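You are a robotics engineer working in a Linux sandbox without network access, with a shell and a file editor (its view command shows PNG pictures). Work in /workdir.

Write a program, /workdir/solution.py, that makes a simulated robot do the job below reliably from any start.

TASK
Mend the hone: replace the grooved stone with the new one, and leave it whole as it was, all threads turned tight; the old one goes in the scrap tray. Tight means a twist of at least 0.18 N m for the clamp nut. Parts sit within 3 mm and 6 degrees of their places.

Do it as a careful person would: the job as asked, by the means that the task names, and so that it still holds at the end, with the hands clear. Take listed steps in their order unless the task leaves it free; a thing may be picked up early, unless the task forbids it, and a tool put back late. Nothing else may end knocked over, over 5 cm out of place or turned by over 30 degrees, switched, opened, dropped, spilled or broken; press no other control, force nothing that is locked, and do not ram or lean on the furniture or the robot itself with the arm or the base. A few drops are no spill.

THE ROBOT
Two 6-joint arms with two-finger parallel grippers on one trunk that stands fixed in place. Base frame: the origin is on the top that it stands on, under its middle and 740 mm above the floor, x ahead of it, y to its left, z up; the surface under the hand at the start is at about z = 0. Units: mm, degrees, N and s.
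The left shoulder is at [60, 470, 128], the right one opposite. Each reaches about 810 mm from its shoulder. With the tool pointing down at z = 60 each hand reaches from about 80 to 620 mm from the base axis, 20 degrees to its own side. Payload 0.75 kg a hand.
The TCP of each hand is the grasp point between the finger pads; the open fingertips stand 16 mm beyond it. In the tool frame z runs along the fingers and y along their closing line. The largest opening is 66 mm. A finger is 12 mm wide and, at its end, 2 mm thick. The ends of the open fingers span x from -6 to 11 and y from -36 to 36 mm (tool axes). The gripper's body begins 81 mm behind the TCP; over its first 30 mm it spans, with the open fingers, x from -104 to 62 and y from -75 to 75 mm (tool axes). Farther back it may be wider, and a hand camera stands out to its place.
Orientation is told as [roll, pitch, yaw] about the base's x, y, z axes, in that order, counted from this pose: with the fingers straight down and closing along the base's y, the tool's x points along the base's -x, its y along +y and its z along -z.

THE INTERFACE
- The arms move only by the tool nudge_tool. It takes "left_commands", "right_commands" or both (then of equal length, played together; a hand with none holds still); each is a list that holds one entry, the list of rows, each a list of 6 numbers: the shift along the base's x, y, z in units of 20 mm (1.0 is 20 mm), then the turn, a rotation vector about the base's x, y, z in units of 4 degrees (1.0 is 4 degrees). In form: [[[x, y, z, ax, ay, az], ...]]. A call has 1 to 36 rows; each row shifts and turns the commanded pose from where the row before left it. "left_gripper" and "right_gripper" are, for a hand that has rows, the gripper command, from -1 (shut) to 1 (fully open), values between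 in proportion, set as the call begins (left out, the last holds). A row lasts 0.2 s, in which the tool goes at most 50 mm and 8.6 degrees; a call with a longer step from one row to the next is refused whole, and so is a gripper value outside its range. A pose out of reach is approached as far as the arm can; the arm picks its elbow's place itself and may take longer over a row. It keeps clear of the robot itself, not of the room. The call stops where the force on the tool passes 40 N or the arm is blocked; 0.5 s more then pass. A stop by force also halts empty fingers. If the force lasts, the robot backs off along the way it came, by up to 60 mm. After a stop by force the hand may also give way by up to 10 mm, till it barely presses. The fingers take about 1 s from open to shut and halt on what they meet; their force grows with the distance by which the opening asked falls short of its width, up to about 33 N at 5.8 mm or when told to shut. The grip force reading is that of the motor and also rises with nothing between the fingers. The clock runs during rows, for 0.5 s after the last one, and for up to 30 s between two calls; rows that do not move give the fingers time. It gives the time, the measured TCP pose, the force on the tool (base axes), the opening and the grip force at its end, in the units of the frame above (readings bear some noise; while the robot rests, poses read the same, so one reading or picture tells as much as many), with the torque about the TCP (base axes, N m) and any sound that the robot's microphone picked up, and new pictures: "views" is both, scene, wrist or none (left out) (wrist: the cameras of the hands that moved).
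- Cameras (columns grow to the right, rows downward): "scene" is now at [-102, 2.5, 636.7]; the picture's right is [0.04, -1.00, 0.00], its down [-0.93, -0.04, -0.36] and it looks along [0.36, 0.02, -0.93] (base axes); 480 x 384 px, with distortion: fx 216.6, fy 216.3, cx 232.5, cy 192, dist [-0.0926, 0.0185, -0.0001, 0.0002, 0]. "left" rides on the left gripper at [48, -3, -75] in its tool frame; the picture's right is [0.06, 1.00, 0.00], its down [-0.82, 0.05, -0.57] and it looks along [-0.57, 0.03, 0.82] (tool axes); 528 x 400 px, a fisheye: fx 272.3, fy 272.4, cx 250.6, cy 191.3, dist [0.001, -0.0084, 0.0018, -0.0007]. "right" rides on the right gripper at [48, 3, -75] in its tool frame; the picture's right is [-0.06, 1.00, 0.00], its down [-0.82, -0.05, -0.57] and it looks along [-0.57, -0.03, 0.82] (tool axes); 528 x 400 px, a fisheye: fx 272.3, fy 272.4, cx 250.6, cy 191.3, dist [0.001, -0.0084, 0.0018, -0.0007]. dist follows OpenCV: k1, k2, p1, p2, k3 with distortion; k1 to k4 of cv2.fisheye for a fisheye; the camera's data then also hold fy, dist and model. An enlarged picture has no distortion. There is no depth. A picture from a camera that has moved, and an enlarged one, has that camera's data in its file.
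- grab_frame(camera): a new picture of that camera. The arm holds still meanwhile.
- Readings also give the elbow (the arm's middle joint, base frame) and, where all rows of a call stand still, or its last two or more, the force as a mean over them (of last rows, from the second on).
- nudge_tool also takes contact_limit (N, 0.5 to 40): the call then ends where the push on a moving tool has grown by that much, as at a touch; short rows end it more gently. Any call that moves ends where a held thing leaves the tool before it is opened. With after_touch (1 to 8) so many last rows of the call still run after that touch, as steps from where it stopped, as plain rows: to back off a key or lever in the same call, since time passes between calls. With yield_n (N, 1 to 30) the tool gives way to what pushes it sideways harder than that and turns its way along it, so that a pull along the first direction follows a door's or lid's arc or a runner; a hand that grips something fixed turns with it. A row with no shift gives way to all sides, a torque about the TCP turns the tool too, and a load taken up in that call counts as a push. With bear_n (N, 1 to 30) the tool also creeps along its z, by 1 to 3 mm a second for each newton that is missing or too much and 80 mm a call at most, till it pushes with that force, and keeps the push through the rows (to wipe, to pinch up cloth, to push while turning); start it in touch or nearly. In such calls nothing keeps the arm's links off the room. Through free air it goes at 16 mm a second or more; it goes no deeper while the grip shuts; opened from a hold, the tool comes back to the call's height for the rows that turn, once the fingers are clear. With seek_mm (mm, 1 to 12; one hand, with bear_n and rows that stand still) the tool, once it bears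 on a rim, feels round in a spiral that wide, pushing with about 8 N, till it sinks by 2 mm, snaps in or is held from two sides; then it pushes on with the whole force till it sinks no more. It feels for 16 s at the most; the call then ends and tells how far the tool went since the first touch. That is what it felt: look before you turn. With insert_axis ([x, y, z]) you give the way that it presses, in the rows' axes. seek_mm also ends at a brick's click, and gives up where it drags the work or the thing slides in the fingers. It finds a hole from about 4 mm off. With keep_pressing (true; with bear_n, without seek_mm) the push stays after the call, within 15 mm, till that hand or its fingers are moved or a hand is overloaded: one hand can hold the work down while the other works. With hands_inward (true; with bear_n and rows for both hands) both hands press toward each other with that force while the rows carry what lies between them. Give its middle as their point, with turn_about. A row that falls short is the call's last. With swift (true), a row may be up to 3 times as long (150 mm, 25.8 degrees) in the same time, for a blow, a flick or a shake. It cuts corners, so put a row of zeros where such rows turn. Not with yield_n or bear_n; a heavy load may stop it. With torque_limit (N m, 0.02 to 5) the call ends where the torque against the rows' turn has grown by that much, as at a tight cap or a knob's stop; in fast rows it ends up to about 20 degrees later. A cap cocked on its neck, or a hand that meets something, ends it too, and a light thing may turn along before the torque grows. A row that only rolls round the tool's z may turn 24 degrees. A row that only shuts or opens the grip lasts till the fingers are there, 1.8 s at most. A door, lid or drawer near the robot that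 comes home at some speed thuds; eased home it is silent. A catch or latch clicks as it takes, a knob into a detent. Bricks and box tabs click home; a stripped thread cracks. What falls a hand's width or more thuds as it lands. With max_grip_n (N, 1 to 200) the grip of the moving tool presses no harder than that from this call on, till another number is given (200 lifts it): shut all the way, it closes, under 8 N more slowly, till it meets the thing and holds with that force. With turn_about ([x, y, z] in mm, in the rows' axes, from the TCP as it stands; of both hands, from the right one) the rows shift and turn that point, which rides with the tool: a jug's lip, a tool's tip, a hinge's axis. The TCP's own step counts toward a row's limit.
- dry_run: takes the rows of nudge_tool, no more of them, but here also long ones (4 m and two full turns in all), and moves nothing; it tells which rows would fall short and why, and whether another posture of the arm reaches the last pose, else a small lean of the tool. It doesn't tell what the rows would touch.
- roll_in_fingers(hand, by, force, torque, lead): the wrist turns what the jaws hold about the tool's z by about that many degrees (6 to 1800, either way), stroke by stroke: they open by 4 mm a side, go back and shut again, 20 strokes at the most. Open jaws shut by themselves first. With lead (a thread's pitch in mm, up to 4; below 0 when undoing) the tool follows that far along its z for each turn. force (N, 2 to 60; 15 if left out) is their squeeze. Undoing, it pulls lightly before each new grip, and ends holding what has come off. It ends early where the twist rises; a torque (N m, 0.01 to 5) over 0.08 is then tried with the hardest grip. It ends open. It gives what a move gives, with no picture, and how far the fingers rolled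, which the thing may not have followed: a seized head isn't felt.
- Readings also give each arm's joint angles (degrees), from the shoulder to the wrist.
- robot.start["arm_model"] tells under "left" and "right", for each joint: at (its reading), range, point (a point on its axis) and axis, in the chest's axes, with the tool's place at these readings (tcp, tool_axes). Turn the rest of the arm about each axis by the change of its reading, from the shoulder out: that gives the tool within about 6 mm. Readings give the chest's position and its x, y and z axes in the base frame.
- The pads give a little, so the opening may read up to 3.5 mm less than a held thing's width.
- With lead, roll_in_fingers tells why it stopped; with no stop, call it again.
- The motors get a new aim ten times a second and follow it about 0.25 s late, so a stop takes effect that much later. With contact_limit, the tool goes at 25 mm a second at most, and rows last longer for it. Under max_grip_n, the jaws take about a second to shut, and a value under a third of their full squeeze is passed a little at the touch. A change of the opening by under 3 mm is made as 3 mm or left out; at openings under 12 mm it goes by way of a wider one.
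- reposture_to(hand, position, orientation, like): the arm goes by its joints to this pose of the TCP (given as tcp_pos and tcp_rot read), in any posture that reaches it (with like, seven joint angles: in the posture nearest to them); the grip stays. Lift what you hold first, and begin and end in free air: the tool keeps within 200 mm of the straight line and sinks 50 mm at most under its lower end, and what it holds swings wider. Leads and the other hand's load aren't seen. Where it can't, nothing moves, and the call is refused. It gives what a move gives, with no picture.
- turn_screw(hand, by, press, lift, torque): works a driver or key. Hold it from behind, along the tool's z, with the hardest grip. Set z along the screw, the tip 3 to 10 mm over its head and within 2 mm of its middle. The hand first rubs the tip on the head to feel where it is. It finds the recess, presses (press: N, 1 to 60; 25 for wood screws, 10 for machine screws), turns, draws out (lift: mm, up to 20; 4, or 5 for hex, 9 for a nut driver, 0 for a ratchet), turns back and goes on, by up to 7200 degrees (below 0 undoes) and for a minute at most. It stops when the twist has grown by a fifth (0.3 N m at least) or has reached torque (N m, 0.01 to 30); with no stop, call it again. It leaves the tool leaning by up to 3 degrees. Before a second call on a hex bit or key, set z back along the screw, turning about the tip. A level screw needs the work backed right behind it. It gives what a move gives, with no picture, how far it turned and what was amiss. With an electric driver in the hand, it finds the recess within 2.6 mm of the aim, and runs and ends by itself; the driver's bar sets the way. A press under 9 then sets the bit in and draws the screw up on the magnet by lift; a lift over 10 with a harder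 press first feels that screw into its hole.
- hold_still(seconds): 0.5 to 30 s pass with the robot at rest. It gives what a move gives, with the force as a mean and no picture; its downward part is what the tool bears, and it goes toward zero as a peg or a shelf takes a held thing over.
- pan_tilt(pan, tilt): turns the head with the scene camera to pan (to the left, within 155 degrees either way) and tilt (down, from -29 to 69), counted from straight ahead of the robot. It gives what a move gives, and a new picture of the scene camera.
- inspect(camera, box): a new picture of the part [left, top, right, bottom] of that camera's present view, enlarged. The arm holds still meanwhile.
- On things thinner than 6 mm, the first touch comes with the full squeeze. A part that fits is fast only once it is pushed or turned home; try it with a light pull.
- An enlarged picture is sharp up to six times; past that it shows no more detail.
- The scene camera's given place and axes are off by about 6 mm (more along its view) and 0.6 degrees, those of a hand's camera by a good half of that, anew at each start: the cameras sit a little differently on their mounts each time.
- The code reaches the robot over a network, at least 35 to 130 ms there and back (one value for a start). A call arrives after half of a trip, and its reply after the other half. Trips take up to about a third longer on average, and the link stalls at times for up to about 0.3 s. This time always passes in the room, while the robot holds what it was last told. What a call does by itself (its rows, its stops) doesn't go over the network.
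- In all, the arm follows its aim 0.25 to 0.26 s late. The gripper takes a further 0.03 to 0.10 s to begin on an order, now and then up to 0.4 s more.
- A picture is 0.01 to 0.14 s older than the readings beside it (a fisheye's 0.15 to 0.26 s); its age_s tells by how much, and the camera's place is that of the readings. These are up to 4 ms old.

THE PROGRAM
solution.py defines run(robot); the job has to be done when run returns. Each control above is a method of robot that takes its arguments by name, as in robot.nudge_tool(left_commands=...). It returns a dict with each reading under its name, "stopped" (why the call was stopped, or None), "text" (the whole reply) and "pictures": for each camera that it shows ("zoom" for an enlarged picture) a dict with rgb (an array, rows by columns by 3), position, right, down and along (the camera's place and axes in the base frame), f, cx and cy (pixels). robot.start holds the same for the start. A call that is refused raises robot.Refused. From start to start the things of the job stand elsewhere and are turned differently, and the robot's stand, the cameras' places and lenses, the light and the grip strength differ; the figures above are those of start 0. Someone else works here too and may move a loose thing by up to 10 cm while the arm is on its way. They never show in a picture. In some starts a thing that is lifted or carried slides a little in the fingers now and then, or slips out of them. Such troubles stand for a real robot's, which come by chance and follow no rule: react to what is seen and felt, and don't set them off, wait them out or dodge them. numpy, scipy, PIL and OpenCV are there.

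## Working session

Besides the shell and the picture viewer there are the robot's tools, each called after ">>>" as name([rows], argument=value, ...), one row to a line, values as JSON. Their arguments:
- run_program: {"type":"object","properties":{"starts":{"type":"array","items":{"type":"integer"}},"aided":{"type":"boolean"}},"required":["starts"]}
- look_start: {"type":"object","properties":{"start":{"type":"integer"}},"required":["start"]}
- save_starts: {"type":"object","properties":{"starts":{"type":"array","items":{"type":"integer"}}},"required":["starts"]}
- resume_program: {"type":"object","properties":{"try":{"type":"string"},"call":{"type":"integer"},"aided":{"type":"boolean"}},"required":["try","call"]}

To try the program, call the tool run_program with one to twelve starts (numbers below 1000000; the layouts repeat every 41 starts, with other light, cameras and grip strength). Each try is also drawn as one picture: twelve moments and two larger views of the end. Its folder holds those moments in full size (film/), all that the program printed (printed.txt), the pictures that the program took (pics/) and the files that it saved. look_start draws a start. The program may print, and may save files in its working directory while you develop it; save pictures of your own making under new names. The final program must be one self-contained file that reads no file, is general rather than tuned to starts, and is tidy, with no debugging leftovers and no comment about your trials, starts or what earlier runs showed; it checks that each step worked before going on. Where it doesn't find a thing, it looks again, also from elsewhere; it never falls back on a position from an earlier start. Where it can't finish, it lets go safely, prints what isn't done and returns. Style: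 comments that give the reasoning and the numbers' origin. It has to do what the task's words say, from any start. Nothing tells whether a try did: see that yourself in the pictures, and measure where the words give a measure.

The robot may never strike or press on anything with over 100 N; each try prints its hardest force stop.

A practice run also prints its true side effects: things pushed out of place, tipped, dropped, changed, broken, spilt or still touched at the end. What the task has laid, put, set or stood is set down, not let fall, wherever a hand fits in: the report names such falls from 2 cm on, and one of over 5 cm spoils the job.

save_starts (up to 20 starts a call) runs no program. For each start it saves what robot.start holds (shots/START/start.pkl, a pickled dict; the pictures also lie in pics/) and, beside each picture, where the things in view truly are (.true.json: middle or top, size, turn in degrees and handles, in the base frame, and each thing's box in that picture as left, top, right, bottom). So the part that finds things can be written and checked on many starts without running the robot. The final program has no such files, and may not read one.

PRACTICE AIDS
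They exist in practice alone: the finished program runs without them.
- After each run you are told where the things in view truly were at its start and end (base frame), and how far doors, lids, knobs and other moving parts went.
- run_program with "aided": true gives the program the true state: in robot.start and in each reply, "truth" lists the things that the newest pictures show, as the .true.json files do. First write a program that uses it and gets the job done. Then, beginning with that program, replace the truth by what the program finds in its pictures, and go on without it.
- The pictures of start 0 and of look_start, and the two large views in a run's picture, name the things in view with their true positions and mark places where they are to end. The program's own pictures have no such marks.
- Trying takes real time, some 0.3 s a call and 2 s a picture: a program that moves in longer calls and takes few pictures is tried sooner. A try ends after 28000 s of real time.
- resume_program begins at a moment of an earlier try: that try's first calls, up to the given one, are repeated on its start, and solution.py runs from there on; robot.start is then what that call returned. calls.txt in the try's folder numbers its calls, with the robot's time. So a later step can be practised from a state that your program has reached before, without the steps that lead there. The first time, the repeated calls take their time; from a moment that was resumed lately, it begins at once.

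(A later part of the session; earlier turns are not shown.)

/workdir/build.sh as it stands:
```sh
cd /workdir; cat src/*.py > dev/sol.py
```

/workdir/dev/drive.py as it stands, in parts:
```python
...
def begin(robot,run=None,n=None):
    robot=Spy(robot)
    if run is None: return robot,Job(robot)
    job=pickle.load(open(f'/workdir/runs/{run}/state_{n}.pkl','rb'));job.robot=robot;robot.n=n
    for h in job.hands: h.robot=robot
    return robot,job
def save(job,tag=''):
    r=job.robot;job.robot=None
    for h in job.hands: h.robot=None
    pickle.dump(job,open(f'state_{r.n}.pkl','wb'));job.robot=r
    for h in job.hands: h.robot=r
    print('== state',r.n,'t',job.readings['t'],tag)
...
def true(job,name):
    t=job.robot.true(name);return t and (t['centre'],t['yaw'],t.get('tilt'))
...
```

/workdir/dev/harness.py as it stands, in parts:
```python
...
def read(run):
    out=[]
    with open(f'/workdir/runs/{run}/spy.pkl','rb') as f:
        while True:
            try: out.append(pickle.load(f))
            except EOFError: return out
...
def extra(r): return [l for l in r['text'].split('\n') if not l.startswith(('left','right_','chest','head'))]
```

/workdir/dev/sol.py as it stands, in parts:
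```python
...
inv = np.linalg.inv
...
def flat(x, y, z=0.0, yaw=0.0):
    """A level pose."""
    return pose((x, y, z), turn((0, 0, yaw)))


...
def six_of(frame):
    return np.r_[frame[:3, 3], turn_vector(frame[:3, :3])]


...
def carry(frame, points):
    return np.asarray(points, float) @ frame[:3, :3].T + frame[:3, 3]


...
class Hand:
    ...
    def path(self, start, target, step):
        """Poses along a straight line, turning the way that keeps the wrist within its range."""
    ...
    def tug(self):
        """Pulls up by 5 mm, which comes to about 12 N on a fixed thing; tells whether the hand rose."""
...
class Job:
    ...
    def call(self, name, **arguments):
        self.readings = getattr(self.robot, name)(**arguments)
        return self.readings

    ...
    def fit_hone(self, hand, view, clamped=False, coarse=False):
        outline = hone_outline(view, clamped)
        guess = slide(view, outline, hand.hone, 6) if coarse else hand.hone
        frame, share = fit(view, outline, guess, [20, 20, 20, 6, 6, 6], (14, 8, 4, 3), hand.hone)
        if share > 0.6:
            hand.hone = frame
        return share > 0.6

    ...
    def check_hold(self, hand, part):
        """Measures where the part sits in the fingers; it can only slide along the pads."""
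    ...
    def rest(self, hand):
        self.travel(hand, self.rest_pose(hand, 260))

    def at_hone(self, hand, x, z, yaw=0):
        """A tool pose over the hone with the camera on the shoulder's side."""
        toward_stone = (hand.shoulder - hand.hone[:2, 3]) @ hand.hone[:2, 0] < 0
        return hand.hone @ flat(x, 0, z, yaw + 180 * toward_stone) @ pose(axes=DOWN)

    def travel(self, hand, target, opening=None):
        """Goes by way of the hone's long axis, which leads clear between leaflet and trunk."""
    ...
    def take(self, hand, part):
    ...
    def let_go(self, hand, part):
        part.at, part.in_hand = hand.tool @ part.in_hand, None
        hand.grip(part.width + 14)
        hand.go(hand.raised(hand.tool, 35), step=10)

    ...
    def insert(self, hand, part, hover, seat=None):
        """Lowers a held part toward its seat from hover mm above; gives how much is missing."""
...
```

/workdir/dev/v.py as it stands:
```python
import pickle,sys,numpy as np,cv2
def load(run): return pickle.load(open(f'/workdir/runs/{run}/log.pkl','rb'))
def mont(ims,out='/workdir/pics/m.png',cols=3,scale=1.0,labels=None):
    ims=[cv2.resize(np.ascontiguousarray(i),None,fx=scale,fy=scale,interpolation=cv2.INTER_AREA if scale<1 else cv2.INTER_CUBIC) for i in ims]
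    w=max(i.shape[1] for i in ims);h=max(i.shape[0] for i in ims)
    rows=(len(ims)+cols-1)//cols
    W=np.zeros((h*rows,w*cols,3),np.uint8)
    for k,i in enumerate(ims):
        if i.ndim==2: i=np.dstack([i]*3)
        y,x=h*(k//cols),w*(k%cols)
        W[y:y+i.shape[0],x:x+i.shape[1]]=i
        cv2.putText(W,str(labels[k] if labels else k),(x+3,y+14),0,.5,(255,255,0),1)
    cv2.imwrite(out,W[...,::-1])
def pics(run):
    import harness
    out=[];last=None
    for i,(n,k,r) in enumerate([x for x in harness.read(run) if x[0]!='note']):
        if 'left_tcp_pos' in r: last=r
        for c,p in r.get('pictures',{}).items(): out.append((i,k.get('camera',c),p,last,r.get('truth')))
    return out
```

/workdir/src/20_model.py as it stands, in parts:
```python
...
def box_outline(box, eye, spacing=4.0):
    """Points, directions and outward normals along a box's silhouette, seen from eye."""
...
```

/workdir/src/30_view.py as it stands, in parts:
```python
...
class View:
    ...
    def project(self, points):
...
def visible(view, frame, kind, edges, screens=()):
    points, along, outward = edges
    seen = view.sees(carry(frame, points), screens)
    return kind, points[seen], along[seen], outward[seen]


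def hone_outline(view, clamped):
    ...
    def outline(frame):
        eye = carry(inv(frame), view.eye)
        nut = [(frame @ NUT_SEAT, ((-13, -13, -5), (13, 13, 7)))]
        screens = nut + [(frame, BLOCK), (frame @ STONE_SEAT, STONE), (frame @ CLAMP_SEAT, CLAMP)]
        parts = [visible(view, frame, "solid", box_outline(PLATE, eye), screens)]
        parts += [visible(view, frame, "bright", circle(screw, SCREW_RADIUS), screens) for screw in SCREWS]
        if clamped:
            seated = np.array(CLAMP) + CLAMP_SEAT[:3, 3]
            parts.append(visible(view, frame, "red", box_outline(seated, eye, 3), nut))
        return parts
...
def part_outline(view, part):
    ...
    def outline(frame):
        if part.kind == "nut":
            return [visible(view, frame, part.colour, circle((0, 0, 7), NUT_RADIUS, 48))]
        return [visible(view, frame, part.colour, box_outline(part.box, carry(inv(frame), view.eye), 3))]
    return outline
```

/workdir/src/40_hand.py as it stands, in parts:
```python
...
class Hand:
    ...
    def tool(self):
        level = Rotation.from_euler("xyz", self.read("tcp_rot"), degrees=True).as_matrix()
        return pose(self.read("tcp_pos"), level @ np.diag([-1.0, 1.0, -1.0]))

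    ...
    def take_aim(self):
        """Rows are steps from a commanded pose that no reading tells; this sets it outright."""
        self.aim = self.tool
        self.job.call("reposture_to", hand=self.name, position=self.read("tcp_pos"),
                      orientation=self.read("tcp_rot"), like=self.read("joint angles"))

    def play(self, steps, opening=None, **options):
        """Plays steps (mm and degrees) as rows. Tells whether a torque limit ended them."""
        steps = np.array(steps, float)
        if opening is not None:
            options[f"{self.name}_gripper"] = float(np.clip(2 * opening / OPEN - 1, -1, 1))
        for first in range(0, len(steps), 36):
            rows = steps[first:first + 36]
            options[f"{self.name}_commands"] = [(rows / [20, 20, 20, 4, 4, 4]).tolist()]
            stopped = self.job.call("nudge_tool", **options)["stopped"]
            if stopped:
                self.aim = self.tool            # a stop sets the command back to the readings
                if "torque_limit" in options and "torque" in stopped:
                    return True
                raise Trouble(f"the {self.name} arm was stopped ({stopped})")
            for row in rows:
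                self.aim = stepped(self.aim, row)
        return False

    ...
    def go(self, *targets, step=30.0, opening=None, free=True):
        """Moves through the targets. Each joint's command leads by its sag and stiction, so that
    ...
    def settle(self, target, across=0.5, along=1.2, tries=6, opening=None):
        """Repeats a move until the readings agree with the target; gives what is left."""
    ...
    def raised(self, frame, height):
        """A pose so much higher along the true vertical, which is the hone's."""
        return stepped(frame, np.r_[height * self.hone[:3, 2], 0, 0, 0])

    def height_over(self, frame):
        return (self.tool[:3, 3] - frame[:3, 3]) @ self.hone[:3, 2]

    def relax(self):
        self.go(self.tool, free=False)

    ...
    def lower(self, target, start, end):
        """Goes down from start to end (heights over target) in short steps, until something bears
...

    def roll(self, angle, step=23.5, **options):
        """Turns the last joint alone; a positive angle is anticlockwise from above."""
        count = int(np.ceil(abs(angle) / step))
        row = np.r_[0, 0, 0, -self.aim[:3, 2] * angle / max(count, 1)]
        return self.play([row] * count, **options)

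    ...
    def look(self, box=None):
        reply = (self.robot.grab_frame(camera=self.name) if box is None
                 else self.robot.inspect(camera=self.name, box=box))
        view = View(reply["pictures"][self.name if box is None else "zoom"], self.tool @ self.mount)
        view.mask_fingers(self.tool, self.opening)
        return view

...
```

```bash
cd /workdir; cat > /tmp/a.py <<'E'
import sys; sys.path.insert(0,'/workdir/dev')
from harness import *
R=[x for x in read('025_start1') if x[0]!='note']
for i,(n,k,r) in enumerate(R):
    if 'seek_mm' in k:
        for j in range(i-1,i+4):
            n,k,r=R[j]
            if 'left_tcp_pos' in r: print(j+171,n,r['t'],r['left_tcp_pos'],r['left_tcp_rot'],r['left_ft_force'],r['left_torque'],r['stopped'] and r['stopped'][-70:])
        print()
print(R[i][2].keys())
print([ (k,v) for k,v in R[22][2].items() if 'joint' not in k and 'pict' not in k])
E
python3 /tmp/a.py | cut -c1-1500
```

```text
189 nudge_tool 320.3 [142.4, 66.5, 46.4] [1.0, -0.9, -88.2] [0.5, -0.1, -2.1] [0.11, 0.02, 0.02] None
190 nudge_tool 323.7 [142.9, 66.6, 33.1] [1.0, -1.5, -88.1] [-0.3, 1.8, -1.2] [-0.19, -0.05, 0.0]  or is held from two sides; the commanded pose is now the measured one
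191 reposture_to 324.5 [142.9, 66.6, 33.1] [1.0, -1.5, -88.1] [0.4, 0.4, 7.0] [-0.07, 0.04, 0.0] None
193 nudge_tool 327.2 [142.1, 66.8, 53.6] [0.9, -1.2, -88.1] [0.6, -1.9, -3.6] [0.0, -0.09, -0.01] None

200 nudge_tool 335.7 [142.6, 68.1, 46.9] [0.9, -1.9, -87.8] [0.6, -0.8, -3.0] [0.01, -0.01, 0.0] None
201 nudge_tool 353.9 [141.6, 68.2, 33.0] [1.5, -3.2, -88.4] [2.4, 6.4, 12.4] [-0.18, 0.17, 0.2] None
202 reposture_to 354.8 [141.6, 68.2, 33.0] [1.5, -3.2, -88.4] [-0.1, 0.2, 7.5] [-0.08, 0.19, -0.01] None
204 nudge_tool 357.5 [141.4, 69.2, 52.8] [1.4, -2.7, -88.2] [0.0, -2.8, -3.6] [-0.09, -0.01, 0.05] None

211 nudge_tool 366.2 [142.7, 67.0, 45.0] [0.8, -2.8, -88.3] [-1.1, 7.7, -0.7] [0.07, 0.02, 0.03] None
212 nudge_tool 370.1 [142.8, 68.2, 32.6] [0.6, -4.3, -88.3] [-0.1, 0.3, -1.5] [0.06, 0.06, 0.07]  or is held from two sides; the commanded pose is now the measured one
213 reposture_to 370.9 [142.8, 67.7, 32.4] [0.9, -4.4, -88.3] [0.5, -0.3, 5.6] [0.09, -0.17, -0.01] None
215 nudge_tool 373.6 [142.8, 66.9, 53.3] [0.9, -4.0, -88.3] [-0.5, 0.7, -2.4] [0.13, 0.01, -0.04] None

221 nudge_tool 380.8 [140.6, 66.9, 45.0] [1.0, -4.4, -88.3] [1.7, 4.8, -4.9] [0.1, -0.06, 0.0] None
222 nudge_tool 384.5 [141.8, 67.4, 32.7] [0.7, -5.9, -88.4] [0.2, 2.0, -1.1] [-0.08, -0.15, 0.02]  or is held from two sides; the commanded pose is now the measured one
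223 reposture_to 385.3 [141.8, 67.4, 32.7] [0.7, -5.9, -88.4] [-0.5, 0.5, 6.9] [-0.01, -0.17, 0.03] None
225 nudge_tool 388.0 [140.4, 67.2, 54.2] [0.4, -5.7, -88.4] [0.9, 1.5, -2.8] [0.18, 0.06, 0.01] None

232 nudge_tool 396.8 [143.3, 67.3, 46.0] [0.9, -5.9, -88.7] [-1.8, 7.1, -3.6] [0.04, 0.02, 0.07] None
233 nudge_tool 400.6 [142.8, 67.8, 32.8] [0.8, -7.6, -88.4] [-0.7, 0.7, -0.3] [-0.02, -0.07, 0.05]  or is held from two sides; the commanded pose is now the measured one
234 reposture_to 401.4 [142.8, 67.8, 32.7] [0.8, -7.6, -88.4] [-0.4, -0.3, 6.3] [0.01, -0.1, 0.02] None
236 nudge_tool 404.1 [143.0, 67.5, 54.2] [0.9, -7.6, -88.4] [0.1, 3.3, -5.3] [0.01, 0.02, 0.03] None

243 nudge_tool 412.8 [140.3, 69.2, 46.4] [1.1, -7.6, -88.5] [-0.7, 0.8, -3.3] [-0.09, 0.02, 0.02] None
244 nudge_tool 431.6 [141.4, 69.4, 32.7] [1.9, -10.6, -88.7] [5.8, -3.2, 5.0] [0.04, -0.04, 0.18] None
245 reposture_to 432.5 [141.5, 69.5, 32.7] [1.8, -10.6, -88.7] [-0.2, 1.0, 7.2] [-0.06, 0.14, -0.01] None
247 nudge_tool 435.2 [140.9, 68.4, 57.8] [1.6, -10.6, -88.8] [0.0, -1.3, -3.8] [0.02, -0.02, 0.0] None

252 nudge_tool 441.3 [142.4, 67.5, 44.8] [1.2, -10.4, -87.0] [-0.3, 5.1, 0.2] [-0.04, 0.08, -0.25] None
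253 nudge_tool 456.0 [144.7, 69.6, 41.7] [1.0, -12.1, -84.8] [0.2, 0.3, -1.5] [-0.04, -0.06, -0.02]  or is held from two sides; the commanded pose is now the measured one
254 reposture_to 456.8 [144.7, 69.6, 41.7] [1.0, -12.1, -84.9] [-0.9, -0.6, 4.8] [0.15, 0.05, -0.04] None
256 nudge_tool 458.9 [145.3, 67.8, 57.0] [0.6, -12.7, -83.0] [-1.1, 0.4, -3.4] [-0.11, -0.04, -0.04] None

259 nudge_tool 462.2 [146.8, 60.1, 48.3] [1.0, -0.8, -85.2] [0.0, 1.2, 1.3] [-0.28, 0.07, 0.24] None
260 nudge_tool 478.3 [140.1, 65.7, 35.8] [1.2, 4.8, -90.2] [0.6, 3.4, -0.6] [-0.23, 0.02, -0.01]  or is held from two sides; the commanded pose is now the measured one
261 reposture_to 479.1 [140.1, 65.7, 35.8] [1.2, 4.8, -90.2] [0.2, -0.1, 7.2] [-0.09, 0.15, 0.05] None
263 nudge_tool 481.6 [140.4, 65.4, 53.0] [1.1, 5.1, -90.2] [0.2, -2.4, -2.8] [0.09, 0.0, -0.02] None

dict_keys(['stopped', 'text', 'taken', 'truth', 'pictures'])
[('stopped', None), ('text', "t: 327.2\nleft_tcp_pos: [142.1, 66.8, 53.6]\nleft_tcp_rot: [0.9, -1.2, -88.1]\nleft_ft_force: [0.6, -1.9, -3.6]\nleft_torque: [0.0, -0.09, -0.01]\nleft_gripper_width: 35.6\nleft_gripper_force: 33.2\nleft_joint angles: [78.8, 16.9, 0.0, 101.9, -0.8, 59.9, -8.9]\nleft_elbow: [88.0, 328.9, 397.9]\nright_tcp_pos: [250.9, -430.2, 261.9]\nright_tcp_rot: [0.1, -0.2, -0.1]\nright_ft_force: [-0.2, -0.2, 0.3]\nright_torque: [0.01, 0.02, -0.02]\nright_gripper_width: 49.7\nright_gripper_force: 0.0\nright_joint angles: [11.7, -30.7, 0.0, 112.0, 0.1, 98.5, 11.8]\nright_elbow: [-40.1, -491.0, 416.1]\nleft joints allow a turn about the tool's z of: [160.0, -180.0]\nchest position: [0.2, 0.1, 128.0]\nchest axes: [[1.0, 0.0, 0.0], [0.0, 1.0, 0.0], [0.0, 0.0, 1.0]]\nhead pan, tilt: [2.9, 63.2]"), ('t', 327.2), ('left_tcp_pos', [142.1, 66.8, 53.6]), ('left_tcp_rot',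 [0.9, -1.2, -88.1]), ('left_ft_force', [0.6, -1.9, -3.6]), ('left_torque', [0.0, -0.09, -0.01]), ('left_gripper_width', 35.6), ('left_gripper_force', 33.2), ('left_elbow', [88.0, 328.9, 397.9]), ('right_tcp_pos', [250.9, -430.2, 261.9]), ('right_tcp_rot', [0.1, -0.2, -0.1]), ('right_ft_force', [-0.2, -0.2, 0.3]), ('right_torque', [0.01, 0.02, -0.02]), ('right_gripper_width', 49.7), ('right_gripper_force', 0.0), ('right_elbow', [-40.1, -491.0, 416.1]), ('chest position', [0.2, 0.1, 128.0]), ('chest axes', [[1.0, 0.0, 0.0], [0.0, 1.0, 0.0], [0.0, 0.0, 1.0]]), ('head pan, tilt', [2.9, 63.2]), ('truth', [{'n
```

```bash
cd /workdir; python3 - <<'E'
import re
p='src/40_hand.py';s=open(p).read()
s=s.replace('''                self.aim = self.tool            # a stop sets the command back to the readings
''','''                self.take_aim()
''')
s=s.replace('''    def roll(self, angle''','''    def seek(self, force, width):
        """Presses straight down and feels round for the way in."""
        self.job.call("nudge_tool", bear_n=force, seek_mm=width, insert_axis=(-self.hone[:3, 2]).tolist(),
                      **{f"{self.name}_commands": [np.zeros((3, 6)).tolist()]})
        self.take_aim()
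        self.relax()

    def roll(self, angle''')
open(p,'w').write(s)
E
sh build.sh; cat > solution.py <<'E'
import sys; sys.path.insert(0,'/workdir/dev')
from drive import *; from drive import _fit
def run(robot):
    robot,job=begin(robot,'025_start1',188); A,B=job.near,job.far
    part=job.new
    seat=part.seat@flat(0,0,0,180)
    B.go(B.raised(B.hone@flat(-2,0)@seat@inv(part.in_hand),20),step=4)
    target=B.hone@flat(.5,0)@seat@inv(part.in_hand)
    B.settle(B.raised(target,15),across=.5,tries=3)
    B.seek(10,3);job.check_hold(B,part)
    print('stone',six_of(inv(B.hone@seat)@B.tool@part.in_hand).round(1))
    job.let_go(B,part);part.mounted=True;print(true(job,'new stone'));job.rest(B)
    job.travel(A,job.at_hone(A,-11,75));job.fit_hone(A,A.look())
    part=job.clamp;seat=part.seat
    job.take(A,part)
    job.travel(A,A.raised(A.hone@seat@inv(part.in_hand),36))
    A.settle(A.raised(A.hone@seat@inv(part.in_hand),28),across=.4);job.check_hold(A,part)
    save(job,'clamp hover')
    for mode in ('lower','seek'):
      for off in ((0,0,0),(1.5,0,0),(-1.5,0,0),(0,1.5,0),(0,-2.5,0),(2,2,0),(0,0,3)):
        target=A.hone@flat(off[0],off[1],0,off[2])@seat@inv(part.in_hand)
        A.settle(A.raised(target,28),across=.4)
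        t0=job.readings['t']
        if mode=='seek':
            A.seek(10,3);print(extra(job.robot.last_seek) if 0 else '')
        else:
            h=A.lower(target,28,-8)
        print(mode,off,'left %.1f'%A.height_over(target),six_of(inv(A.hone@seat)@A.tool@part.in_hand).round(1),A.read('ft_force'),'dt %.0f'%(job.readings['t']-t0),true(job,'stone clamp'))
        A.go(A.raised(A.tool,30-A.height_over(target)),step=4,free=False)
        job.check_hold(A,part)
E
```

```text
(no output)
```

>>> resume_program(try="025_start1", call=188, aided=true)

```text
start 1: the program ran to its end; ended at 669 s after 216 calls; force stops 0; side effects: hn clamp is still touched; picture: runs/026_start1/film.png
truly, at the start (base frame, mm): new stone middle [201.0, 296.0, 13.0], turned -12.0 degrees; stone clamp middle [145.0, -1.0, 45.0], turned -90.0 degrees; clamp nut middle [145.0, -9.0, 59.0], turned -90.0 degrees; grooved stone middle [145.0, 75.0, 25.0], turned -90.0 degrees; tray top [56.0, -178.0, 4.0], turned -70.0 degrees; honing leaflet middle [416.0, 19.0, 133.0], turned -74.0 degrees; scrap tray middle [56.0, -178.0, 13.0], turned -70.0 degrees
truly, at the end (base frame, mm): new stone middle [145.0, 75.0, 25.0], turned -90.0 degrees; stone clamp middle [144.0, -1.0, 73.0], turned -87.0 degrees; clamp nut middle [176.0, -115.0, 7.0], turned 163.0 degrees; grooved stone middle [60.0, -177.0, 17.0], turned -71.0 degrees; tray top [56.0, -178.0, 4.0], turned -70.0 degrees; scrap tray middle [56.0, -178.0, 13.0], turned -70.0 degrees; honing leaflet middle [416.0, 19.0, 133.0], turned -74.0 degrees
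1.3 [-0.5 -0.9  1.3 -0.   0.4 -0.1] [0.2, -0.8, -2.4] dt 23 ([144.0, -1.0, 45.0], -90.0, 0)
    fit 0.85 [-0.3 -0.  -0.1  0.  -1.3 -0. ]
lower (2, 2, 0) left 24.8 [ 0.1  2.4 24.7  0.1  0.5  0.2] [-0.2, -3.3, -1.2] dt 6 ([147.0, -3.0, 68.0], -90.0, 1)
    fit 0.90 [-0.  0.  0.  0. -0. -0.]
lower (0, 0, 3) left 2.4 [-0.8 -1.3  2.4  0.2  0.4  3. ] [0.9, 0.6, -1.6] dt 21 ([144.0, -1.0, 46.0], -87.0, 1)
    fit 0.86 [-0.1  0.  -0.   0.  -0.3 -0.1]
  [337] stopped: stopped in row 3 (right hand): it sank and bears again, or is held from two sides; the commanded pose is now the measured one

seek (0, 0, 0) left 1.6 [-1.9  0.2  1.6  0.3  1.  -0.3] [0.2, -3.5, 0.4] dt 8 ([145.0, 0.0, 45.0], -90.0, 0)
    fit 0.72 [-0.4 -0.1 -0.1 -0.  -2.4  0.1]
    fit 0.72 [-3.2 -1.8  1.6 -0.8 -0.4  0.9]

seek (1.5, 0, 0) left 1.0 [-1.5  0.3  1.  -0.2  1.5  0. ] [-0.3, 1.4, -1.2] dt 22 ([146.0, -1.0, 45.0], -90.0, 0)
    fit 0.72 [-0.8 -0.   0.2 -0.  -3.4 -0. ]
    fit 0.72 [-2.9 -1.2  1.6 -0.5 -1.8  0.5]
  [355] stopped: stopped in row 3 (right hand): it sank and bears again, or is held from two sides; the commanded pose is now the measured one

seek (-1.5, 0, 0) left 1.3 [-3.2 -0.   1.3 -0.2  0.9  0.1] [0.0, 0.6, 0.2] dt 8 ([145.0, 0.0, 45.0], -90.0, 0)
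    fit 1.00 [ 2.8  0.1  0.9 -0.  -1.1 -0.2]
  [364] stopped: stopped in row 3 (right hand): it sank and bears again, or is held from two sides; the commanded pose is now the measured one

seek (0, 1.5, 0) left 2.1 [-0.1  0.1  2.1 -0.4  0.4  0.2] [0.3, 1.1, -1.5] dt 8 ([145.0, -1.0, 45.0], -90.0, 0)
    fit 1.00 [ 0.1  0.   0.1  0.  -0.5 -0.1]
  [375] stopped: stopped in row 3 (right hand): it sank and bears again, or is held from two sides; the commanded pose is now the measured one

seek (0, -2.5, 0) left 2.2 [-0.4 -0.2  2.2 -0.4  1.3  0.5] [-0.1, -1.3, -1.4] dt 10 ([145.0, 0.0, 45.0], -89.0, 0)
    fit 1.00 [ 0.1 -0.   0.2  0.  -1.5  0.1]
  [387] stopped: stopped in row 3 (right hand): it sank and bears again, or is held from two sides; the commanded pose is now the measured one

seek (2, 2, 0) left 2.1 [-0.4 -0.   2.1 -0.6 -0.3 -0.1] [-0.4, -0.8, -2.2] dt 6 ([145.0, 0.0, 45.0], -90.0, 0)
    fit 1.00 [ 0.  -0.   0.1  0.   0.2 -0.1]
  [399] stopped: stopped in row 3 (right hand): it sank and bears again, or is held from two sides; the commanded pose is now the measured one

seek (0, 0, 3) left 2.6 [-0.1 -1.1  2.5  0.2  1.1  2.8] [-0.8, 1.2, -1.2] dt 8 ([144.0, -1.0, 45.0], -87.0, 1)
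    fit 1.00 [ 0.2  0.   0.2  0.  -1.5 -0. ]
```

```bash
cd /workdir; cat runs/026_start1/printed.txt | cut -c1-250 | grep -v '^$'
```

```text
  [192] stopped: stopped in row 3 (left hand): it sank and bears again, or is held from two sides; the commanded pose is now the measured one
    fit 1.00 [ 0.   0.   0.1 -0.  -0.8  0.1]
stone [ 0.3  0.1  0.5  0.1 -0.1  0.1]
([145.0, 74.0, 25.0], -90.0, 0)
    fit 0.89 [1.4 0.9 1.3 0.2 0.2 0.1]
    search clamp 0.93 [260.   3.] -90
    fit 1.00 [ 0.2  0.1  0.8  0.1 -0.2 -0.2]
    fit 0.99 [ 1.7 -1.8  0.7 -0.1  0.1  0.1]
    fit 1.00 [ 0.2 -0.1  0.2 -0.   0.1  0.1]
    fit 0.96 [-0.1  0.  -0.1 -0.   0.  -0. ]
== state 214 t 365.6 clamp hover
lower (0, 0, 0) left 1.3 [-0.7 -0.2  1.3 -0.1  0.5  0.1] [0.6, 3.2, 1.8] dt 23 ([145.0, 0.0, 45.0], -90.0, 0)
    fit 0.91 [-0.2 -0.  -0.1  0.  -0.7 -0.1]
lower (1.5, 0, 0) left 19.4 [ 0.1 -0.6 19.3 -0.   0.8  0.2] [0.6, 2.7, -1.0] dt 10 ([144.0, -2.0, 63.0], -90.0, 1)
    fit 0.91 [ 0.   0.  -0.  -0.   0.1  0. ]
lower (-1.5, 0, 0) left 1.4 [-1.2 -0.3  1.4 -0.   0.1  0.1] [-0.5, -1.4, -1.9] dt 22 ([145.0, 0.0, 45.0], -90.0, 0)
    fit 0.83 [-0.1  0.   0.   0.  -0.7 -0.1]
lower (0, 1.5, 0) left 1.6 [-1.   0.2  1.6 -0.   0.3 -0. ] [-1.3, -0.8, -1.4] dt 20 ([146.0, -1.0, 45.0], -90.0, 0)
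    fit 0.86 [-0.2 -0.  -0.1  0.  -1.  -0.1]
lower (0, -2.5, 0) left 1.3 [-0.5 -0.9  1.3 -0.   0.4 -0.1] [0.2, -0.8, -2.4] dt 23 ([144.0, -1.0, 45.0], -90.0, 0)
    fit 0.85 [-0.3 -0.  -0.1  0.  -1.3 -0. ]
lower (2, 2, 0) left 24.8 [ 0.1  2.4 24.7  0.1  0.5  0.2] [-0.2, -3.3, -1.2] dt 6 ([147.0, -3.0, 68.0], -90.0, 1)
    fit 0.90 [-0.  0.  0.  0. -0. -0.]
lower (0, 0, 3) left 2.4 [-0.8 -1.3  2.4  0.2  0.4  3. ] [0.9, 0.6, -1.6] dt 21 ([144.0, -1.0, 46.0], -87.0, 1)
    fit 0.86 [-0.1  0.  -0.   0.  -0.3 -0.1]
  [337] stopped: stopped in row 3 (right hand): it sank and bears again, or is held from two sides; the commanded pose is now the measured one
seek (0, 0, 0) left 1.6 [-1.9  0.2  1.6  0.3  1.  -0.3] [0.2, -3.5, 0.4] dt 8 ([145.0, 0.0, 45.0], -90.0, 0)
    fit 0.72 [-0.4 -0.1 -0.1 -0.  -2.4  0.1]
    fit 0.72 [-3.2 -1.8  1.6 -0.8 -0.4  0.9]
seek (1.5, 0, 0) left 1.0 [-1.5  0.3  1.  -0.2  1.5  0. ] [-0.3, 1.4, -1.2] dt 22 ([146.0, -1.0, 45.0], -90.0, 0)
    fit 0.72 [-0.8 -0.   0.2 -0.  -3.4 -0. ]
    fit 0.72 [-2.9 -1.2  1.6 -0.5 -1.8  0.5]
  [355] stopped: stopped in row 3 (right hand): it sank and bears again, or is held from two sides; the commanded pose is now the measured one
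seek (-1.5, 0, 0) left 1.3 [-3.2 -0.   1.3 -0.2  0.9  0.1] [0.0, 0.6, 0.2] dt 8 ([145.0, 0.0, 45.0], -90.0, 0)
    fit 1.00 [ 2.8  0.1  0.9 -0.  -1.1 -0.2]
  [364] stopped: stopped in row 3 (right hand): it sank and bears again, or is held from two sides; the commanded pose is now the measured one
seek (0, 1.5, 0) left 2.1 [-0.1  0.1  2.1 -0.4  0.4  0.2] [0.3, 1.1, -1.5] dt 8 ([145.0, -1.0, 45.0], -90.0, 0)
    fit 1.00 [ 0.1  0.   0.1  0.  -0.5 -0.1]
  [375] stopped: stopped in row 3 (right hand): it sank and bears again, or is held from two sides; the commanded pose is now the measured one
seek (0, -2.5, 0) left 2.2 [-0.4 -0.2  2.2 -0.4  1.3  0.5] [-0.1, -1.3, -1.4] dt 10 ([145.0, 0.0, 45.0], -89.0, 0)
    fit 1.00 [ 0.1 -0.   0.2  0.  -1.5  0.1]
  [387] stopped: stopped in row 3 (right hand): it sank and bears again, or is held from two sides; the commanded pose is now the measured one
seek (2, 2, 0) left 2.1 [-0.4 -0.   2.1 -0.6 -0.3 -0.1] [-0.4, -0.8, -2.2] dt 6 ([145.0, 0.0, 45.0], -90.0, 0)
    fit 1.00 [ 0.  -0.   0.1  0.   0.2 -0.1]
  [399] stopped: stopped in row 3 (right hand): it sank and bears again, or is held from two sides; the commanded pose is now the measured one
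seek (0, 0, 3) left 2.6 [-0.1 -1.1  2.5  0.2  1.1  2.8] [-0.8, 1.2, -1.2] dt 8 ([144.0, -1.0, 45.0], -87.0, 1)
    fit 1.00 [ 0.2  0.   0.2  0.  -1.5 -0. ]
```

```bash
cd /workdir; cat > /tmp/a.py <<'E'
import sys; sys.path.insert(0,'/workdir/dev')
from v import *
P=[p for p in pics('026_start1') if p[1]!='scene']
print([(p[0]+188,p[1]) for p in P])
mont([P[i][2]['rgb'] for i in (0,1,5,7,13,15)],cols=3,scale=0.8)
E
python3 /tmp/a.py
```

```text
[(188, 'left'), (195, 'left'), (201, 'right'), (203, 'right'), (206, 'right'), (210, 'right'), (214, 'right'), (231, 'right'), (241, 'right'), (264, 'right'), (282, 'right'), (300, 'right'), (313, 'right'), (333, 'right'), (342, 'right'), (352, 'right'), (360, 'right'), (369, 'right'), (380, 'right'), (392, 'right'), (404, 'right')]
```

View /workdir/pics/m.png

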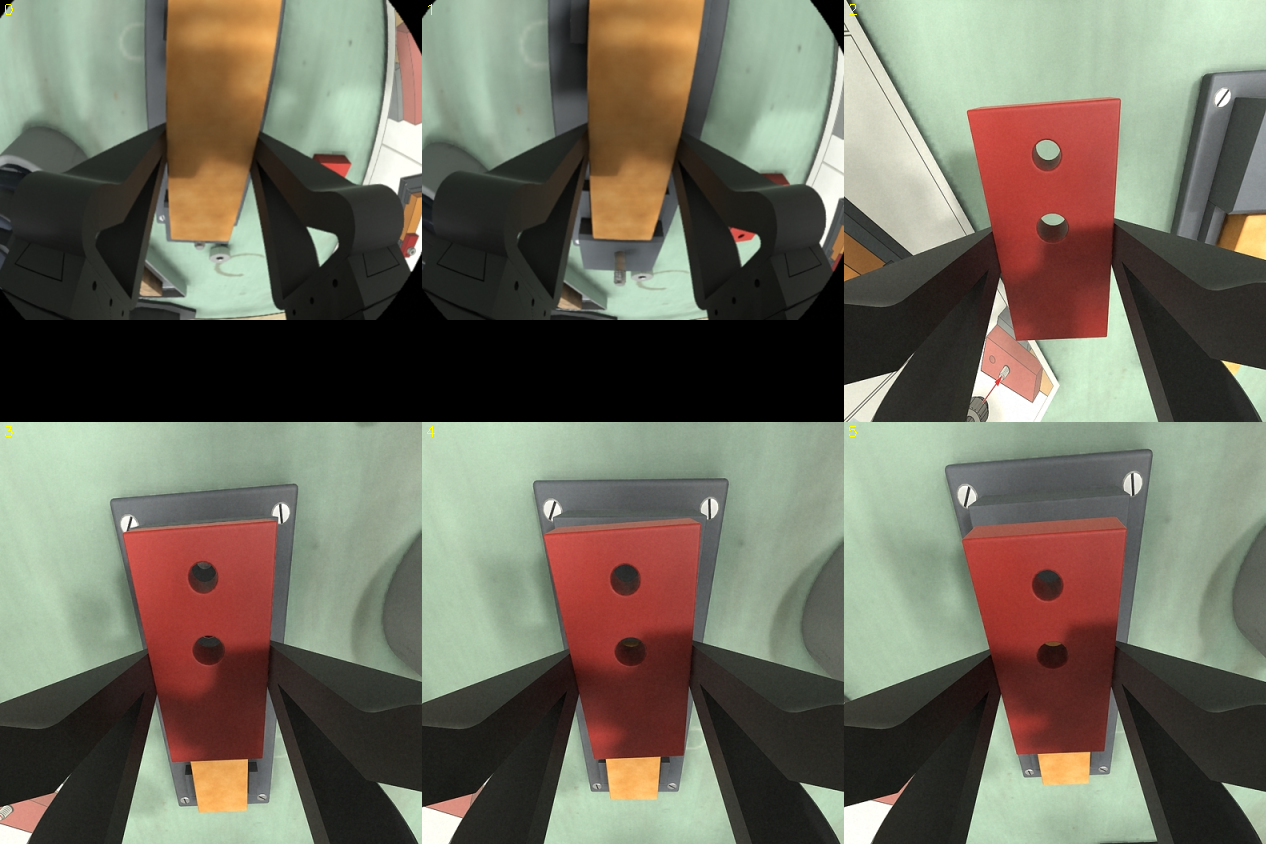

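```bash
cd /workdir; python3 - <<'E'
p='src/30_view.py';s=open(p).read()
s=s.replace('''        return [visible(view, frame, part.colour, box_outline(part.box, carry(inv(frame), view.eye), 3))]
''','''        eye = carry(inv(frame), view.eye)
        points, along, outward = box_outline(part.box, eye, 3)
        # In the hand, the end under the camera is seen edge-on and mirrors its surroundings.
        keep = (outward[:, 0] * eye[0] <= 0) | (part.in_hand is None)
        return [visible(view, frame, part.colour, (points[keep], along[keep], outward[keep]))]
''')
open(p,'w').write(s)
E
sh build.sh; cat > solution.py <<'E'
import sys; sys.path.insert(0,'/workdir/dev')
from drive import *; from drive import _fit
def run(robot):
    robot,job=begin(robot,'026_start1',214); A,B=job.near,job.far
    part=job.clamp;seat=part.seat
    job.call('hold_still',seconds=.5)
    job.fit_hone(A,job.check_hold(A,part))
    target=A.hone@seat@inv(part.in_hand)
    A.settle(A.raised(target,28),across=.4)
    A.seek(10,3)
    job.fit_hone(A,job.check_hold(A,part))
    print('clamp',six_of(inv(A.hone@seat)@A.tool@part.in_hand).round(1))
    job.let_go(A,part);part.mounted=True;print(true(job,'stone clamp'))
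    part=job.nut;seat=part.seat
    job.take(A,part);print('in hand',six_of(part.in_hand@part.grasp),A.opening)
    job.travel(A,A.raised(A.hone@seat@inv(part.in_hand),24))
    for i in range(2):
        A.settle(A.raised(A.hone@seat@inv(part.in_hand),15),across=.4);job.fit_hone(A,job.check_hold(A,part))
    save(job,'nut hover')
    for mode in ('lower','seek'):
      for off in ((0,0,0),(1,0,0),(-1,0,0),(0,1,0),(0,-2,0),(2,2,0)):
        target=A.hone@flat(off[0],off[1],0,off[2])@seat@inv(part.in_hand)
        A.settle(A.raised(target,14),across=.4)
        t0=job.readings['t']
        if mode=='seek':
            A.seek(8,3)
        else:
            h=A.lower(target,14,-2)
        job.fit_hone(A,job.check_hold(A,part))
        print(mode,off,'left %.1f'%A.height_over(target),six_of(inv(A.hone@seat)@A.tool@part.in_hand).round(1),A.read('ft_force'),'dt %.0f'%(job.readings['t']-t0),true(job,'clamp nut'))
        print('tug',A.tug())
        A.go(A.raised(A.tool,16-A.height_over(target)),step=4,free=False)
        job.fit_hone(A,job.check_hold(A,part))
E
```

```text
(no output)
```

>>> resume_program(try="026_start1", call=214, aided=true)

```text
start 1: the program crashed; ended at 602 s after 150 calls; force stops 0; side effects: hn nut is still touched; picture: runs/027_start1/film.png
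truly, at the start (base frame, mm): new stone middle [201.0, 296.0, 13.0], turned -12.0 degrees; stone clamp middle [145.0, -1.0, 45.0], turned -90.0 degrees; clamp nut middle [145.0, -9.0, 59.0], turned -90.0 degrees; grooved stone middle [145.0, 75.0, 25.0], turned -90.0 degrees; tray top [56.0, -178.0, 4.0], turned -70.0 degrees; honing leaflet middle [416.0, 19.0, 133.0], turned -74.0 degrees; scrap tray middle [56.0, -178.0, 13.0], turned -70.0 degrees
truly, at the end (base frame, mm): new stone middle [145.0, 74.0, 25.0], turned -90.0 degrees; stone clamp middle [145.0, 0.0, 45.0], turned -90.0 degrees; clamp nut middle [146.0, 2.0, 64.0], turned 166.0 degrees; grooved stone middle [60.0, -177.0, 17.0], turned -71.0 degrees; tray top [56.0, -178.0, 4.0], turned -70.0 degrees; scrap tray middle [56.0, -178.0, 13.0], turned -70.0 degrees; honing leaflet middle [416.0, 19.0, 133.0], turned -74.0 degrees
0.80 [ 0.1 -0.2  0.3  0.   0.  -0. ]
lower (0, -2, 0) left 11.1 [ 0.6 -0.2 10.7 -0.1  0.3  0. ] [0.1, -2.5, -1.4] dt 6 ([145.0, -9.0, 67.0], 163.0, 1)
tug True
    fit 0.71 [ 0.4 -0.1  0.5  0.   0.  -0. ]
    fit 0.76 [ 0.9 -0.7 -0.7 -0.4 -0.8  0.2]
    fit 0.80 [-0.3  0.3  0.1  0.1 -0.1  0. ]
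    fit 0.76 [-0.4  0.1 -0.5  0.   0.   0. ]
    fit 0.79 [0.3 0.  0.1 0.  0.  0. ]
lower (2, 2, 0) left 11.8 [ 0.3  3.1 11.2  0.1  0.6  0. ] [0.5, 2.0, -1.0] dt 6 ([148.0, -9.0, 68.0], 163.0, 1)
tug True
    fit 0.62 [-0.1 -0.1 -0.2  0.   0.   0. ]
    fit 0.77 [-2.8  1.3 -1.8  0.7  0.7 -0.5]
    fit 0.80 [-0.   0.1  0.1 -0.1 -0.1 -0. ]
    fit 0.71 [ 2.4 -0.1  4.   0.   0.  -0. ]
    fit 0.71 [ 1.3 -0.6  4.5 -0.3  0.8  0.2]
    fit 0.79 [-0.1 -0.4  0.1 -0.1  0.1  0.1]
seek (0, 0, 0) left 6.5 [ 0.9 -0.2 10.2 -0.2  1.5 -2.2] [-0.3, 0.4, -1.1] dt 20 ([145.0, -9.0, 67.0], 162.0, 0)
tug True
    fit 0.93 [-2.3  0.1 -3.1  0.  -0.   0. ]
    fit 0.78 [-0.2  0.1 -0.1  0.1 -0.   0. ]
    fit 0.75 [ 2.4 -0.   3.7 -0.   0.  -0. ]
    fit 0.81 [ 0.4 -0.  -0.   0.   0.   0. ]
seek (1, 0, 0) left 6.3 [ 0.7  0.  10.  -0.7  0.9 -0. ] [1.0, 0.7, -1.1] dt 20 ([145.0, -9.0, 67.0], 164.0, 0)
tug True
    fit 0.71 [ 2.4 -0.4  3.3  0.   0.   0. ]
    fit 0.68 [ 3.4 -0.4  2.7 -0.  -0.8 -0. ]
    fit 0.81 [-0.5  0.4 -0.1 -0.1 -0.  -0.1]
    fit 0.66 [ 0.4  0.3 -2.5 -0.  -0.   0. ]
    fit 0.66 [ 0.4  0.3 -2.5 -0.  -0.   0. ]
    fit 0.80 [ 0.7 -0.4  0.2  0.   0.  -0. ]
seek (-1, 0, 0) left 12.9 [ 0.6 -0.   9.5 -0.4  4.4  2.5] [-3.5, -12.8, 4.1] dt 19 ([145.0, -9.0, 67.0], 166.0, 0)
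tug True
    fit 0.69 [-1.7 -0.1 -2.4  0.  -0.   0. ]
    fit 0.72 [ 0.1  0.5 -3.1  0.2 -1.2 -0.2]
    fit 0.75 [-0.2 -0.5 -0.1  0.   0.1  0. ]
  [361] stopped: stopped in row 3 (right hand): it sank and bears again, or is held from two sides; the commanded pose is now the measured one
    fit 0.36 [-1.2 -0.  -1.6 -0.  -0.   0. ]
    fit 0.41 [ -7.5   0.6 -14.7   0.1   1.2   0. ]
Traceback (most recent call last):
  File "solution.py", line 29, in run
    job.fit_hone(A,job.check_hold(A,part))
                   ~~~~~~~~~~~~~~^^^^^^^^
  File "/workdir/dev/sol.py", line 790, in check_hold
    raise Trouble(f"the {part.title} sits askew in the fingers")
sol.Trouble: the nut sits askew in the fingers
```

```bash
cd /workdir; cat runs/027_start1/printed.txt | cut -c1-250 | grep -v '^$' | head -60
```

```text
    fit 1.00 [ 0.1 -0.   0.  -0.   0.   0. ]
    fit 0.82 [-0.5 -0.   0.3 -0.1  0.1  0. ]
  [222] stopped: stopped in row 3 (right hand): it sank and bears again, or is held from two sides; the commanded pose is now the measured one
    fit 1.00 [-0.1  0.  -0.  -0.  -0.2 -0.1]
    fit 0.85 [ 0.4 -0.3 -0.2 -0.1  0.   0.1]
clamp [-1.  -0.1  1.1  0.3 -0.3 -0.1]
([145.0, 0.0, 45.0], -90.0, 0)
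    search nut 0.74 [ 174. -107.] -105
    fit 1.00 [ 0.   1.6 -1.2 -0.  -0.   0. ]
    fit 0.90 [ 2.  -1.1  1.8 -0.   0.  -0. ]
    fit 0.75 [ 0.1 -0.  -0.4 -0.  -0.  -0. ]
in hand [ 0.62  0.02  0.5  -0.    0.07  0.  ] 24.8
    fit 0.63 [ 3.6 -0.2  4.7  0.   0.  -0. ]
    fit 0.84 [-0.9  0.8  1.2  0.4  0.8 -0.2]
    fit 0.83 [-0.6  0.8  0.8  0.1 -0.2 -0.1]
    fit 0.81 [-0. -0. -0.  0. -0.  0.]
    fit 0.83 [-0.2 -0.1 -0.2  0.1  0.1  0. ]
== state 249 t 412.9 nut hover
    fit 0.74 [ 1.8 -0.1  2.2 -0.   0.  -0. ]
    fit 0.74 [ 1.8 -0.1  2.2 -0.   0.  -0. ]
    fit 0.81 [ 0.4 -0.3 -0.1 -0.2  0.   0.1]
lower (0, 0, 0) left 8.0 [ 1.  -0.1 10.3  0.1  0.1 -0. ] [0.7, -0.5, -1.3] dt 7 ([145.0, -9.0, 67.0], 177.0, 0)
tug True
    fit 0.73 [ 2.  -0.1  2.5 -0.   0.   0. ]
    fit 0.73 [ 0.9  0.5  3.   0.4  0.8 -0.2]
    fit 0.81 [-0.4  0.1  0.1  0.   0.  -0.1]
    fit 0.73 [-1.6  0.  -2.2  0.  -0.   0. ]
    fit 0.73 [-0.4  1.2 -2.8  0.6 -0.8 -0.5]
    fit 0.81 [ 0.5 -0.1 -0.  -0.  -0.   0.1]
lower (1, 0, 0) left 14.0 [-2.4 -0.2 11.9 -0.1  0.5 -0.1] [-0.4, -1.9, -1.4] dt 5 ([145.0, -5.0, 68.0], 176.0, 2)
tug True
    fit 0.80 [ 0.3 -0.   0.4  0.  -0.   0. ]
    fit 0.81 [ 0.  -0.  -0.1  0.1  0.  -0.1]
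    fit 0.83 [ 1.7  0.  -0.7  0.   0.   0. ]
    fit 0.82 [ 0.2  0.1  0.1 -0.1 -0.  -0. ]
lower (-1, 0, 0) left 11.1 [ 0.8 -0.5 10.2 -0.   0.2 -0.1] [0.7, 0.5, -0.4] dt 6 ([145.0, -9.0, 67.0], 162.0, 0)
tug True
    fit 0.76 [ 0.3 -0.   0.5  0.   0.  -0. ]
    fit 0.80 [-0.2 -0.  -0.2 -0.   0.   0. ]
    fit 0.86 [ 0.2  0.  -0.5  0.   0.   0. ]
    fit 0.80 [-0.2 -0.  -0.   0.1 -0.   0. ]
lower (0, 1, 0) left 10.7 [ 0.8  0.  10.3 -0.1 -0.   0.2] [-0.7, 0.4, -1.6] dt 6 ([145.0, -9.0, 67.0], 162.0, 0)
tug True
    fit 0.79 [ 0.1 -0.1  0.1  0.   0.  -0. ]
    fit 0.78 [-0.1  0.  -0.3 -0.   0.   0. ]
    fit 0.79 [ 0.7  0.1  0.  -0.  -0.  -0. ]
    fit 0.80 [ 0.1 -0.2  0.3  0.   0.  -0. ]
lower (0, -2, 0) left 11.1 [ 0.6 -0.2 10.7 -0.1  0.3  0. ] [0.1, -2.5, -1.4] dt 6 ([145.0, -9.0, 67.0], 163.0, 1)
tug True
    fit 0.71 [ 0.4 -0.1  0.5  0.   0.  -0. ]
    fit 0.76 [ 0.9 -0.7 -0.7 -0.4 -0.8  0.2]
    fit 0.80 [-0.3  0.3  0.1  0.1 -0.1  0. ]
    fit 0.76 [-0.4  0.1 -0.5  0.   0.   0. ]
    fit 0.79 [0.3 0.  0.1 0.  0.  0. ]
lower (2, 2, 0) left 11.8 [ 0.3  3.1 11.2  0.1  0.6  0. ] [0.5, 2.0, -1.0] dt 6 ([148.0, -9.0, 68.0], 163.0, 1)
tug True
    fit 0.62 [-0.1 -0.1 -0.2  0.   0.   0. ]
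    fit 0.77 [-2.8  1.3 -1.8  0.7  0.7 -0.5]
    fit 0.80 [-0.   0.1  0.1 -0.1 -0.1 -0. ]
    fit 0.71 [ 2.4 -0.1  4.   0.   0.  -0. ]
```

```bash
cd /workdir; cat > /tmp/a.py <<'E'
import sys; sys.path.insert(0,'/workdir/dev')
from v import *
P=[p for p in pics('027_start1') if p[1]!='scene']
print([(i,p[0]+214,p[1]) for i,p in enumerate(P)])
mont([P[i][2]['rgb'] for i in (5,6,8,10,20,len(P)-1)],cols=3,scale=0.8)
E
python3 /tmp/a.py
```

```text
[(0, 214, 'zoom'), (1, 216, 'right'), (2, 225, 'right'), (3, 230, 'right'), (4, 233, 'right'), (5, 238, 'right'), (6, 246, 'right'), (7, 249, 'right'), (8, 258, 'right'), (9, 262, 'right'), (10, 267, 'right'), (11, 271, 'right'), (12, 279, 'right'), (13, 283, 'right'), (14, 289, 'right'), (15, 293, 'right'), (16, 300, 'right'), (17, 304, 'right'), (18, 315, 'right'), (19, 319, 'right'), (20, 326, 'right'), (21, 330, 'right'), (22, 340, 'right'), (23, 344, 'right'), (24, 354, 'right'), (25, 358, 'right'), (26, 364, 'right')]
```

View /workdir/pics/m.png

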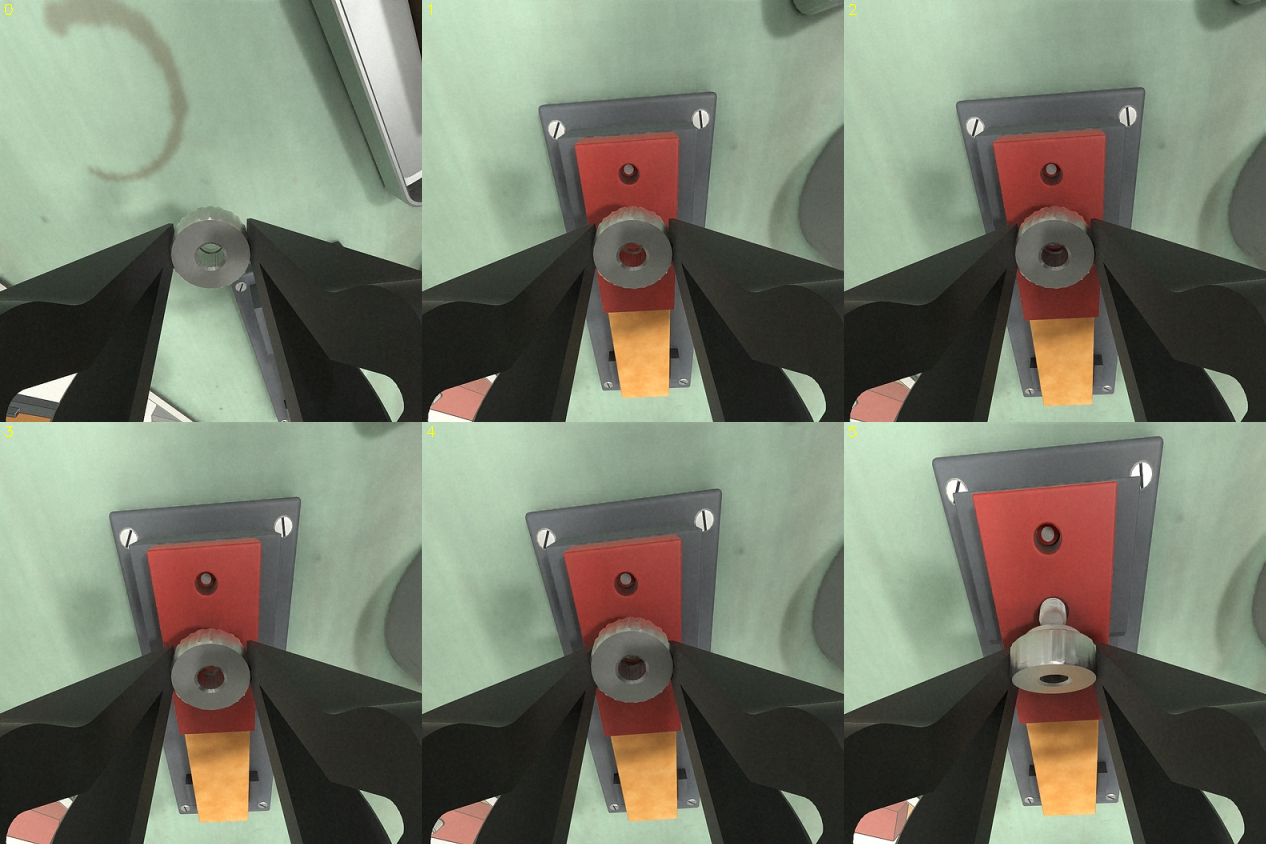

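```bash
cd /workdir; cat > solution.py <<'E'
import sys; sys.path.insert(0,'/workdir/dev')
from drive import *; from drive import _fit
def run(robot):
    robot,job=begin(robot,'027_start1',249); A,B=job.near,job.far
    job.call('hold_still',seconds=.5)
    nut=job.nut
    out=[]
    def shot():
        v=A.look();c=v.project((A.tool@inv(nut.grasp))[:3,3]);print(c)
        v=A.look([int(c[0]-55),int(c[1]-48),int(c[0]+55),int(c[1]+62)]);out.append((v.lens,v.camera,A.tool,A.opening,A.hone,true(job,'clamp nut')))
    shot()
    A.go(job.at_hone(A,-80,90));shot()
    A.go(job.at_hone(A,80,90));shot()
    A.go(job.at_hone(A,0,90,90));shot()
    A.go(job.at_hone(A,0,90,-90));shot()
    A.go(job.at_hone(A,0,90,160));shot()
    pickle.dump(out,open('nuts.pkl','wb'))
E
```

```text
(no output)
```

>>> resume_program(try="027_start1", call=249, aided=true)

```text
start 1: the program ran to its end; ended at 439 s after 25 calls; force stops 0; side effects: hn nut is still touched; picture: runs/028_start1/film.png
truly, at the start (base frame, mm): new stone middle [201.0, 296.0, 13.0], turned -12.0 degrees; stone clamp middle [145.0, -1.0, 45.0], turned -90.0 degrees; clamp nut middle [145.0, -9.0, 59.0], turned -90.0 degrees; grooved stone middle [145.0, 75.0, 25.0], turned -90.0 degrees; tray top [56.0, -178.0, 4.0], turned -70.0 degrees; honing leaflet middle [416.0, 19.0, 133.0], turned -74.0 degrees; scrap tray middle [56.0, -178.0, 13.0], turned -70.0 degrees
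truly, at the end (base frame, mm): new stone middle [145.0, 74.0, 25.0], turned -90.0 degrees; stone clamp middle [145.0, 0.0, 45.0], turned -90.0 degrees; clamp nut middle [144.0, -7.0, 78.0], turned -23.0 degrees; grooved stone middle [60.0, -177.0, 17.0], turned -71.0 degrees; tray top [56.0, -178.0, 4.0], turned -70.0 degrees; scrap tray middle [56.0, -178.0, 13.0], turned -70.0 degrees; honing leaflet middle [416.0, 19.0, 133.0], turned -74.0 degrees
[248.93 159.55]
[248.93 159.55]
[248.93 159.55]
[248.93 159.55]
[248.93 159.55]
[248.93 159.55]
```

```bash
cd /workdir; cat > /tmp/a.py <<'E'
import sys; sys.path.insert(0,'/workdir/dev')
from v import *
O=pickle.load(open('runs/028_start1/nuts.pkl','rb'))
print(O[0][0]['rgb'].shape,O[0][0]['f'])
mont([o[0]['rgb'] for o in O],cols=3,scale=0.85)
E
python3 /tmp/a.py
```

```text
(528, 528, 3) 1252.0
```

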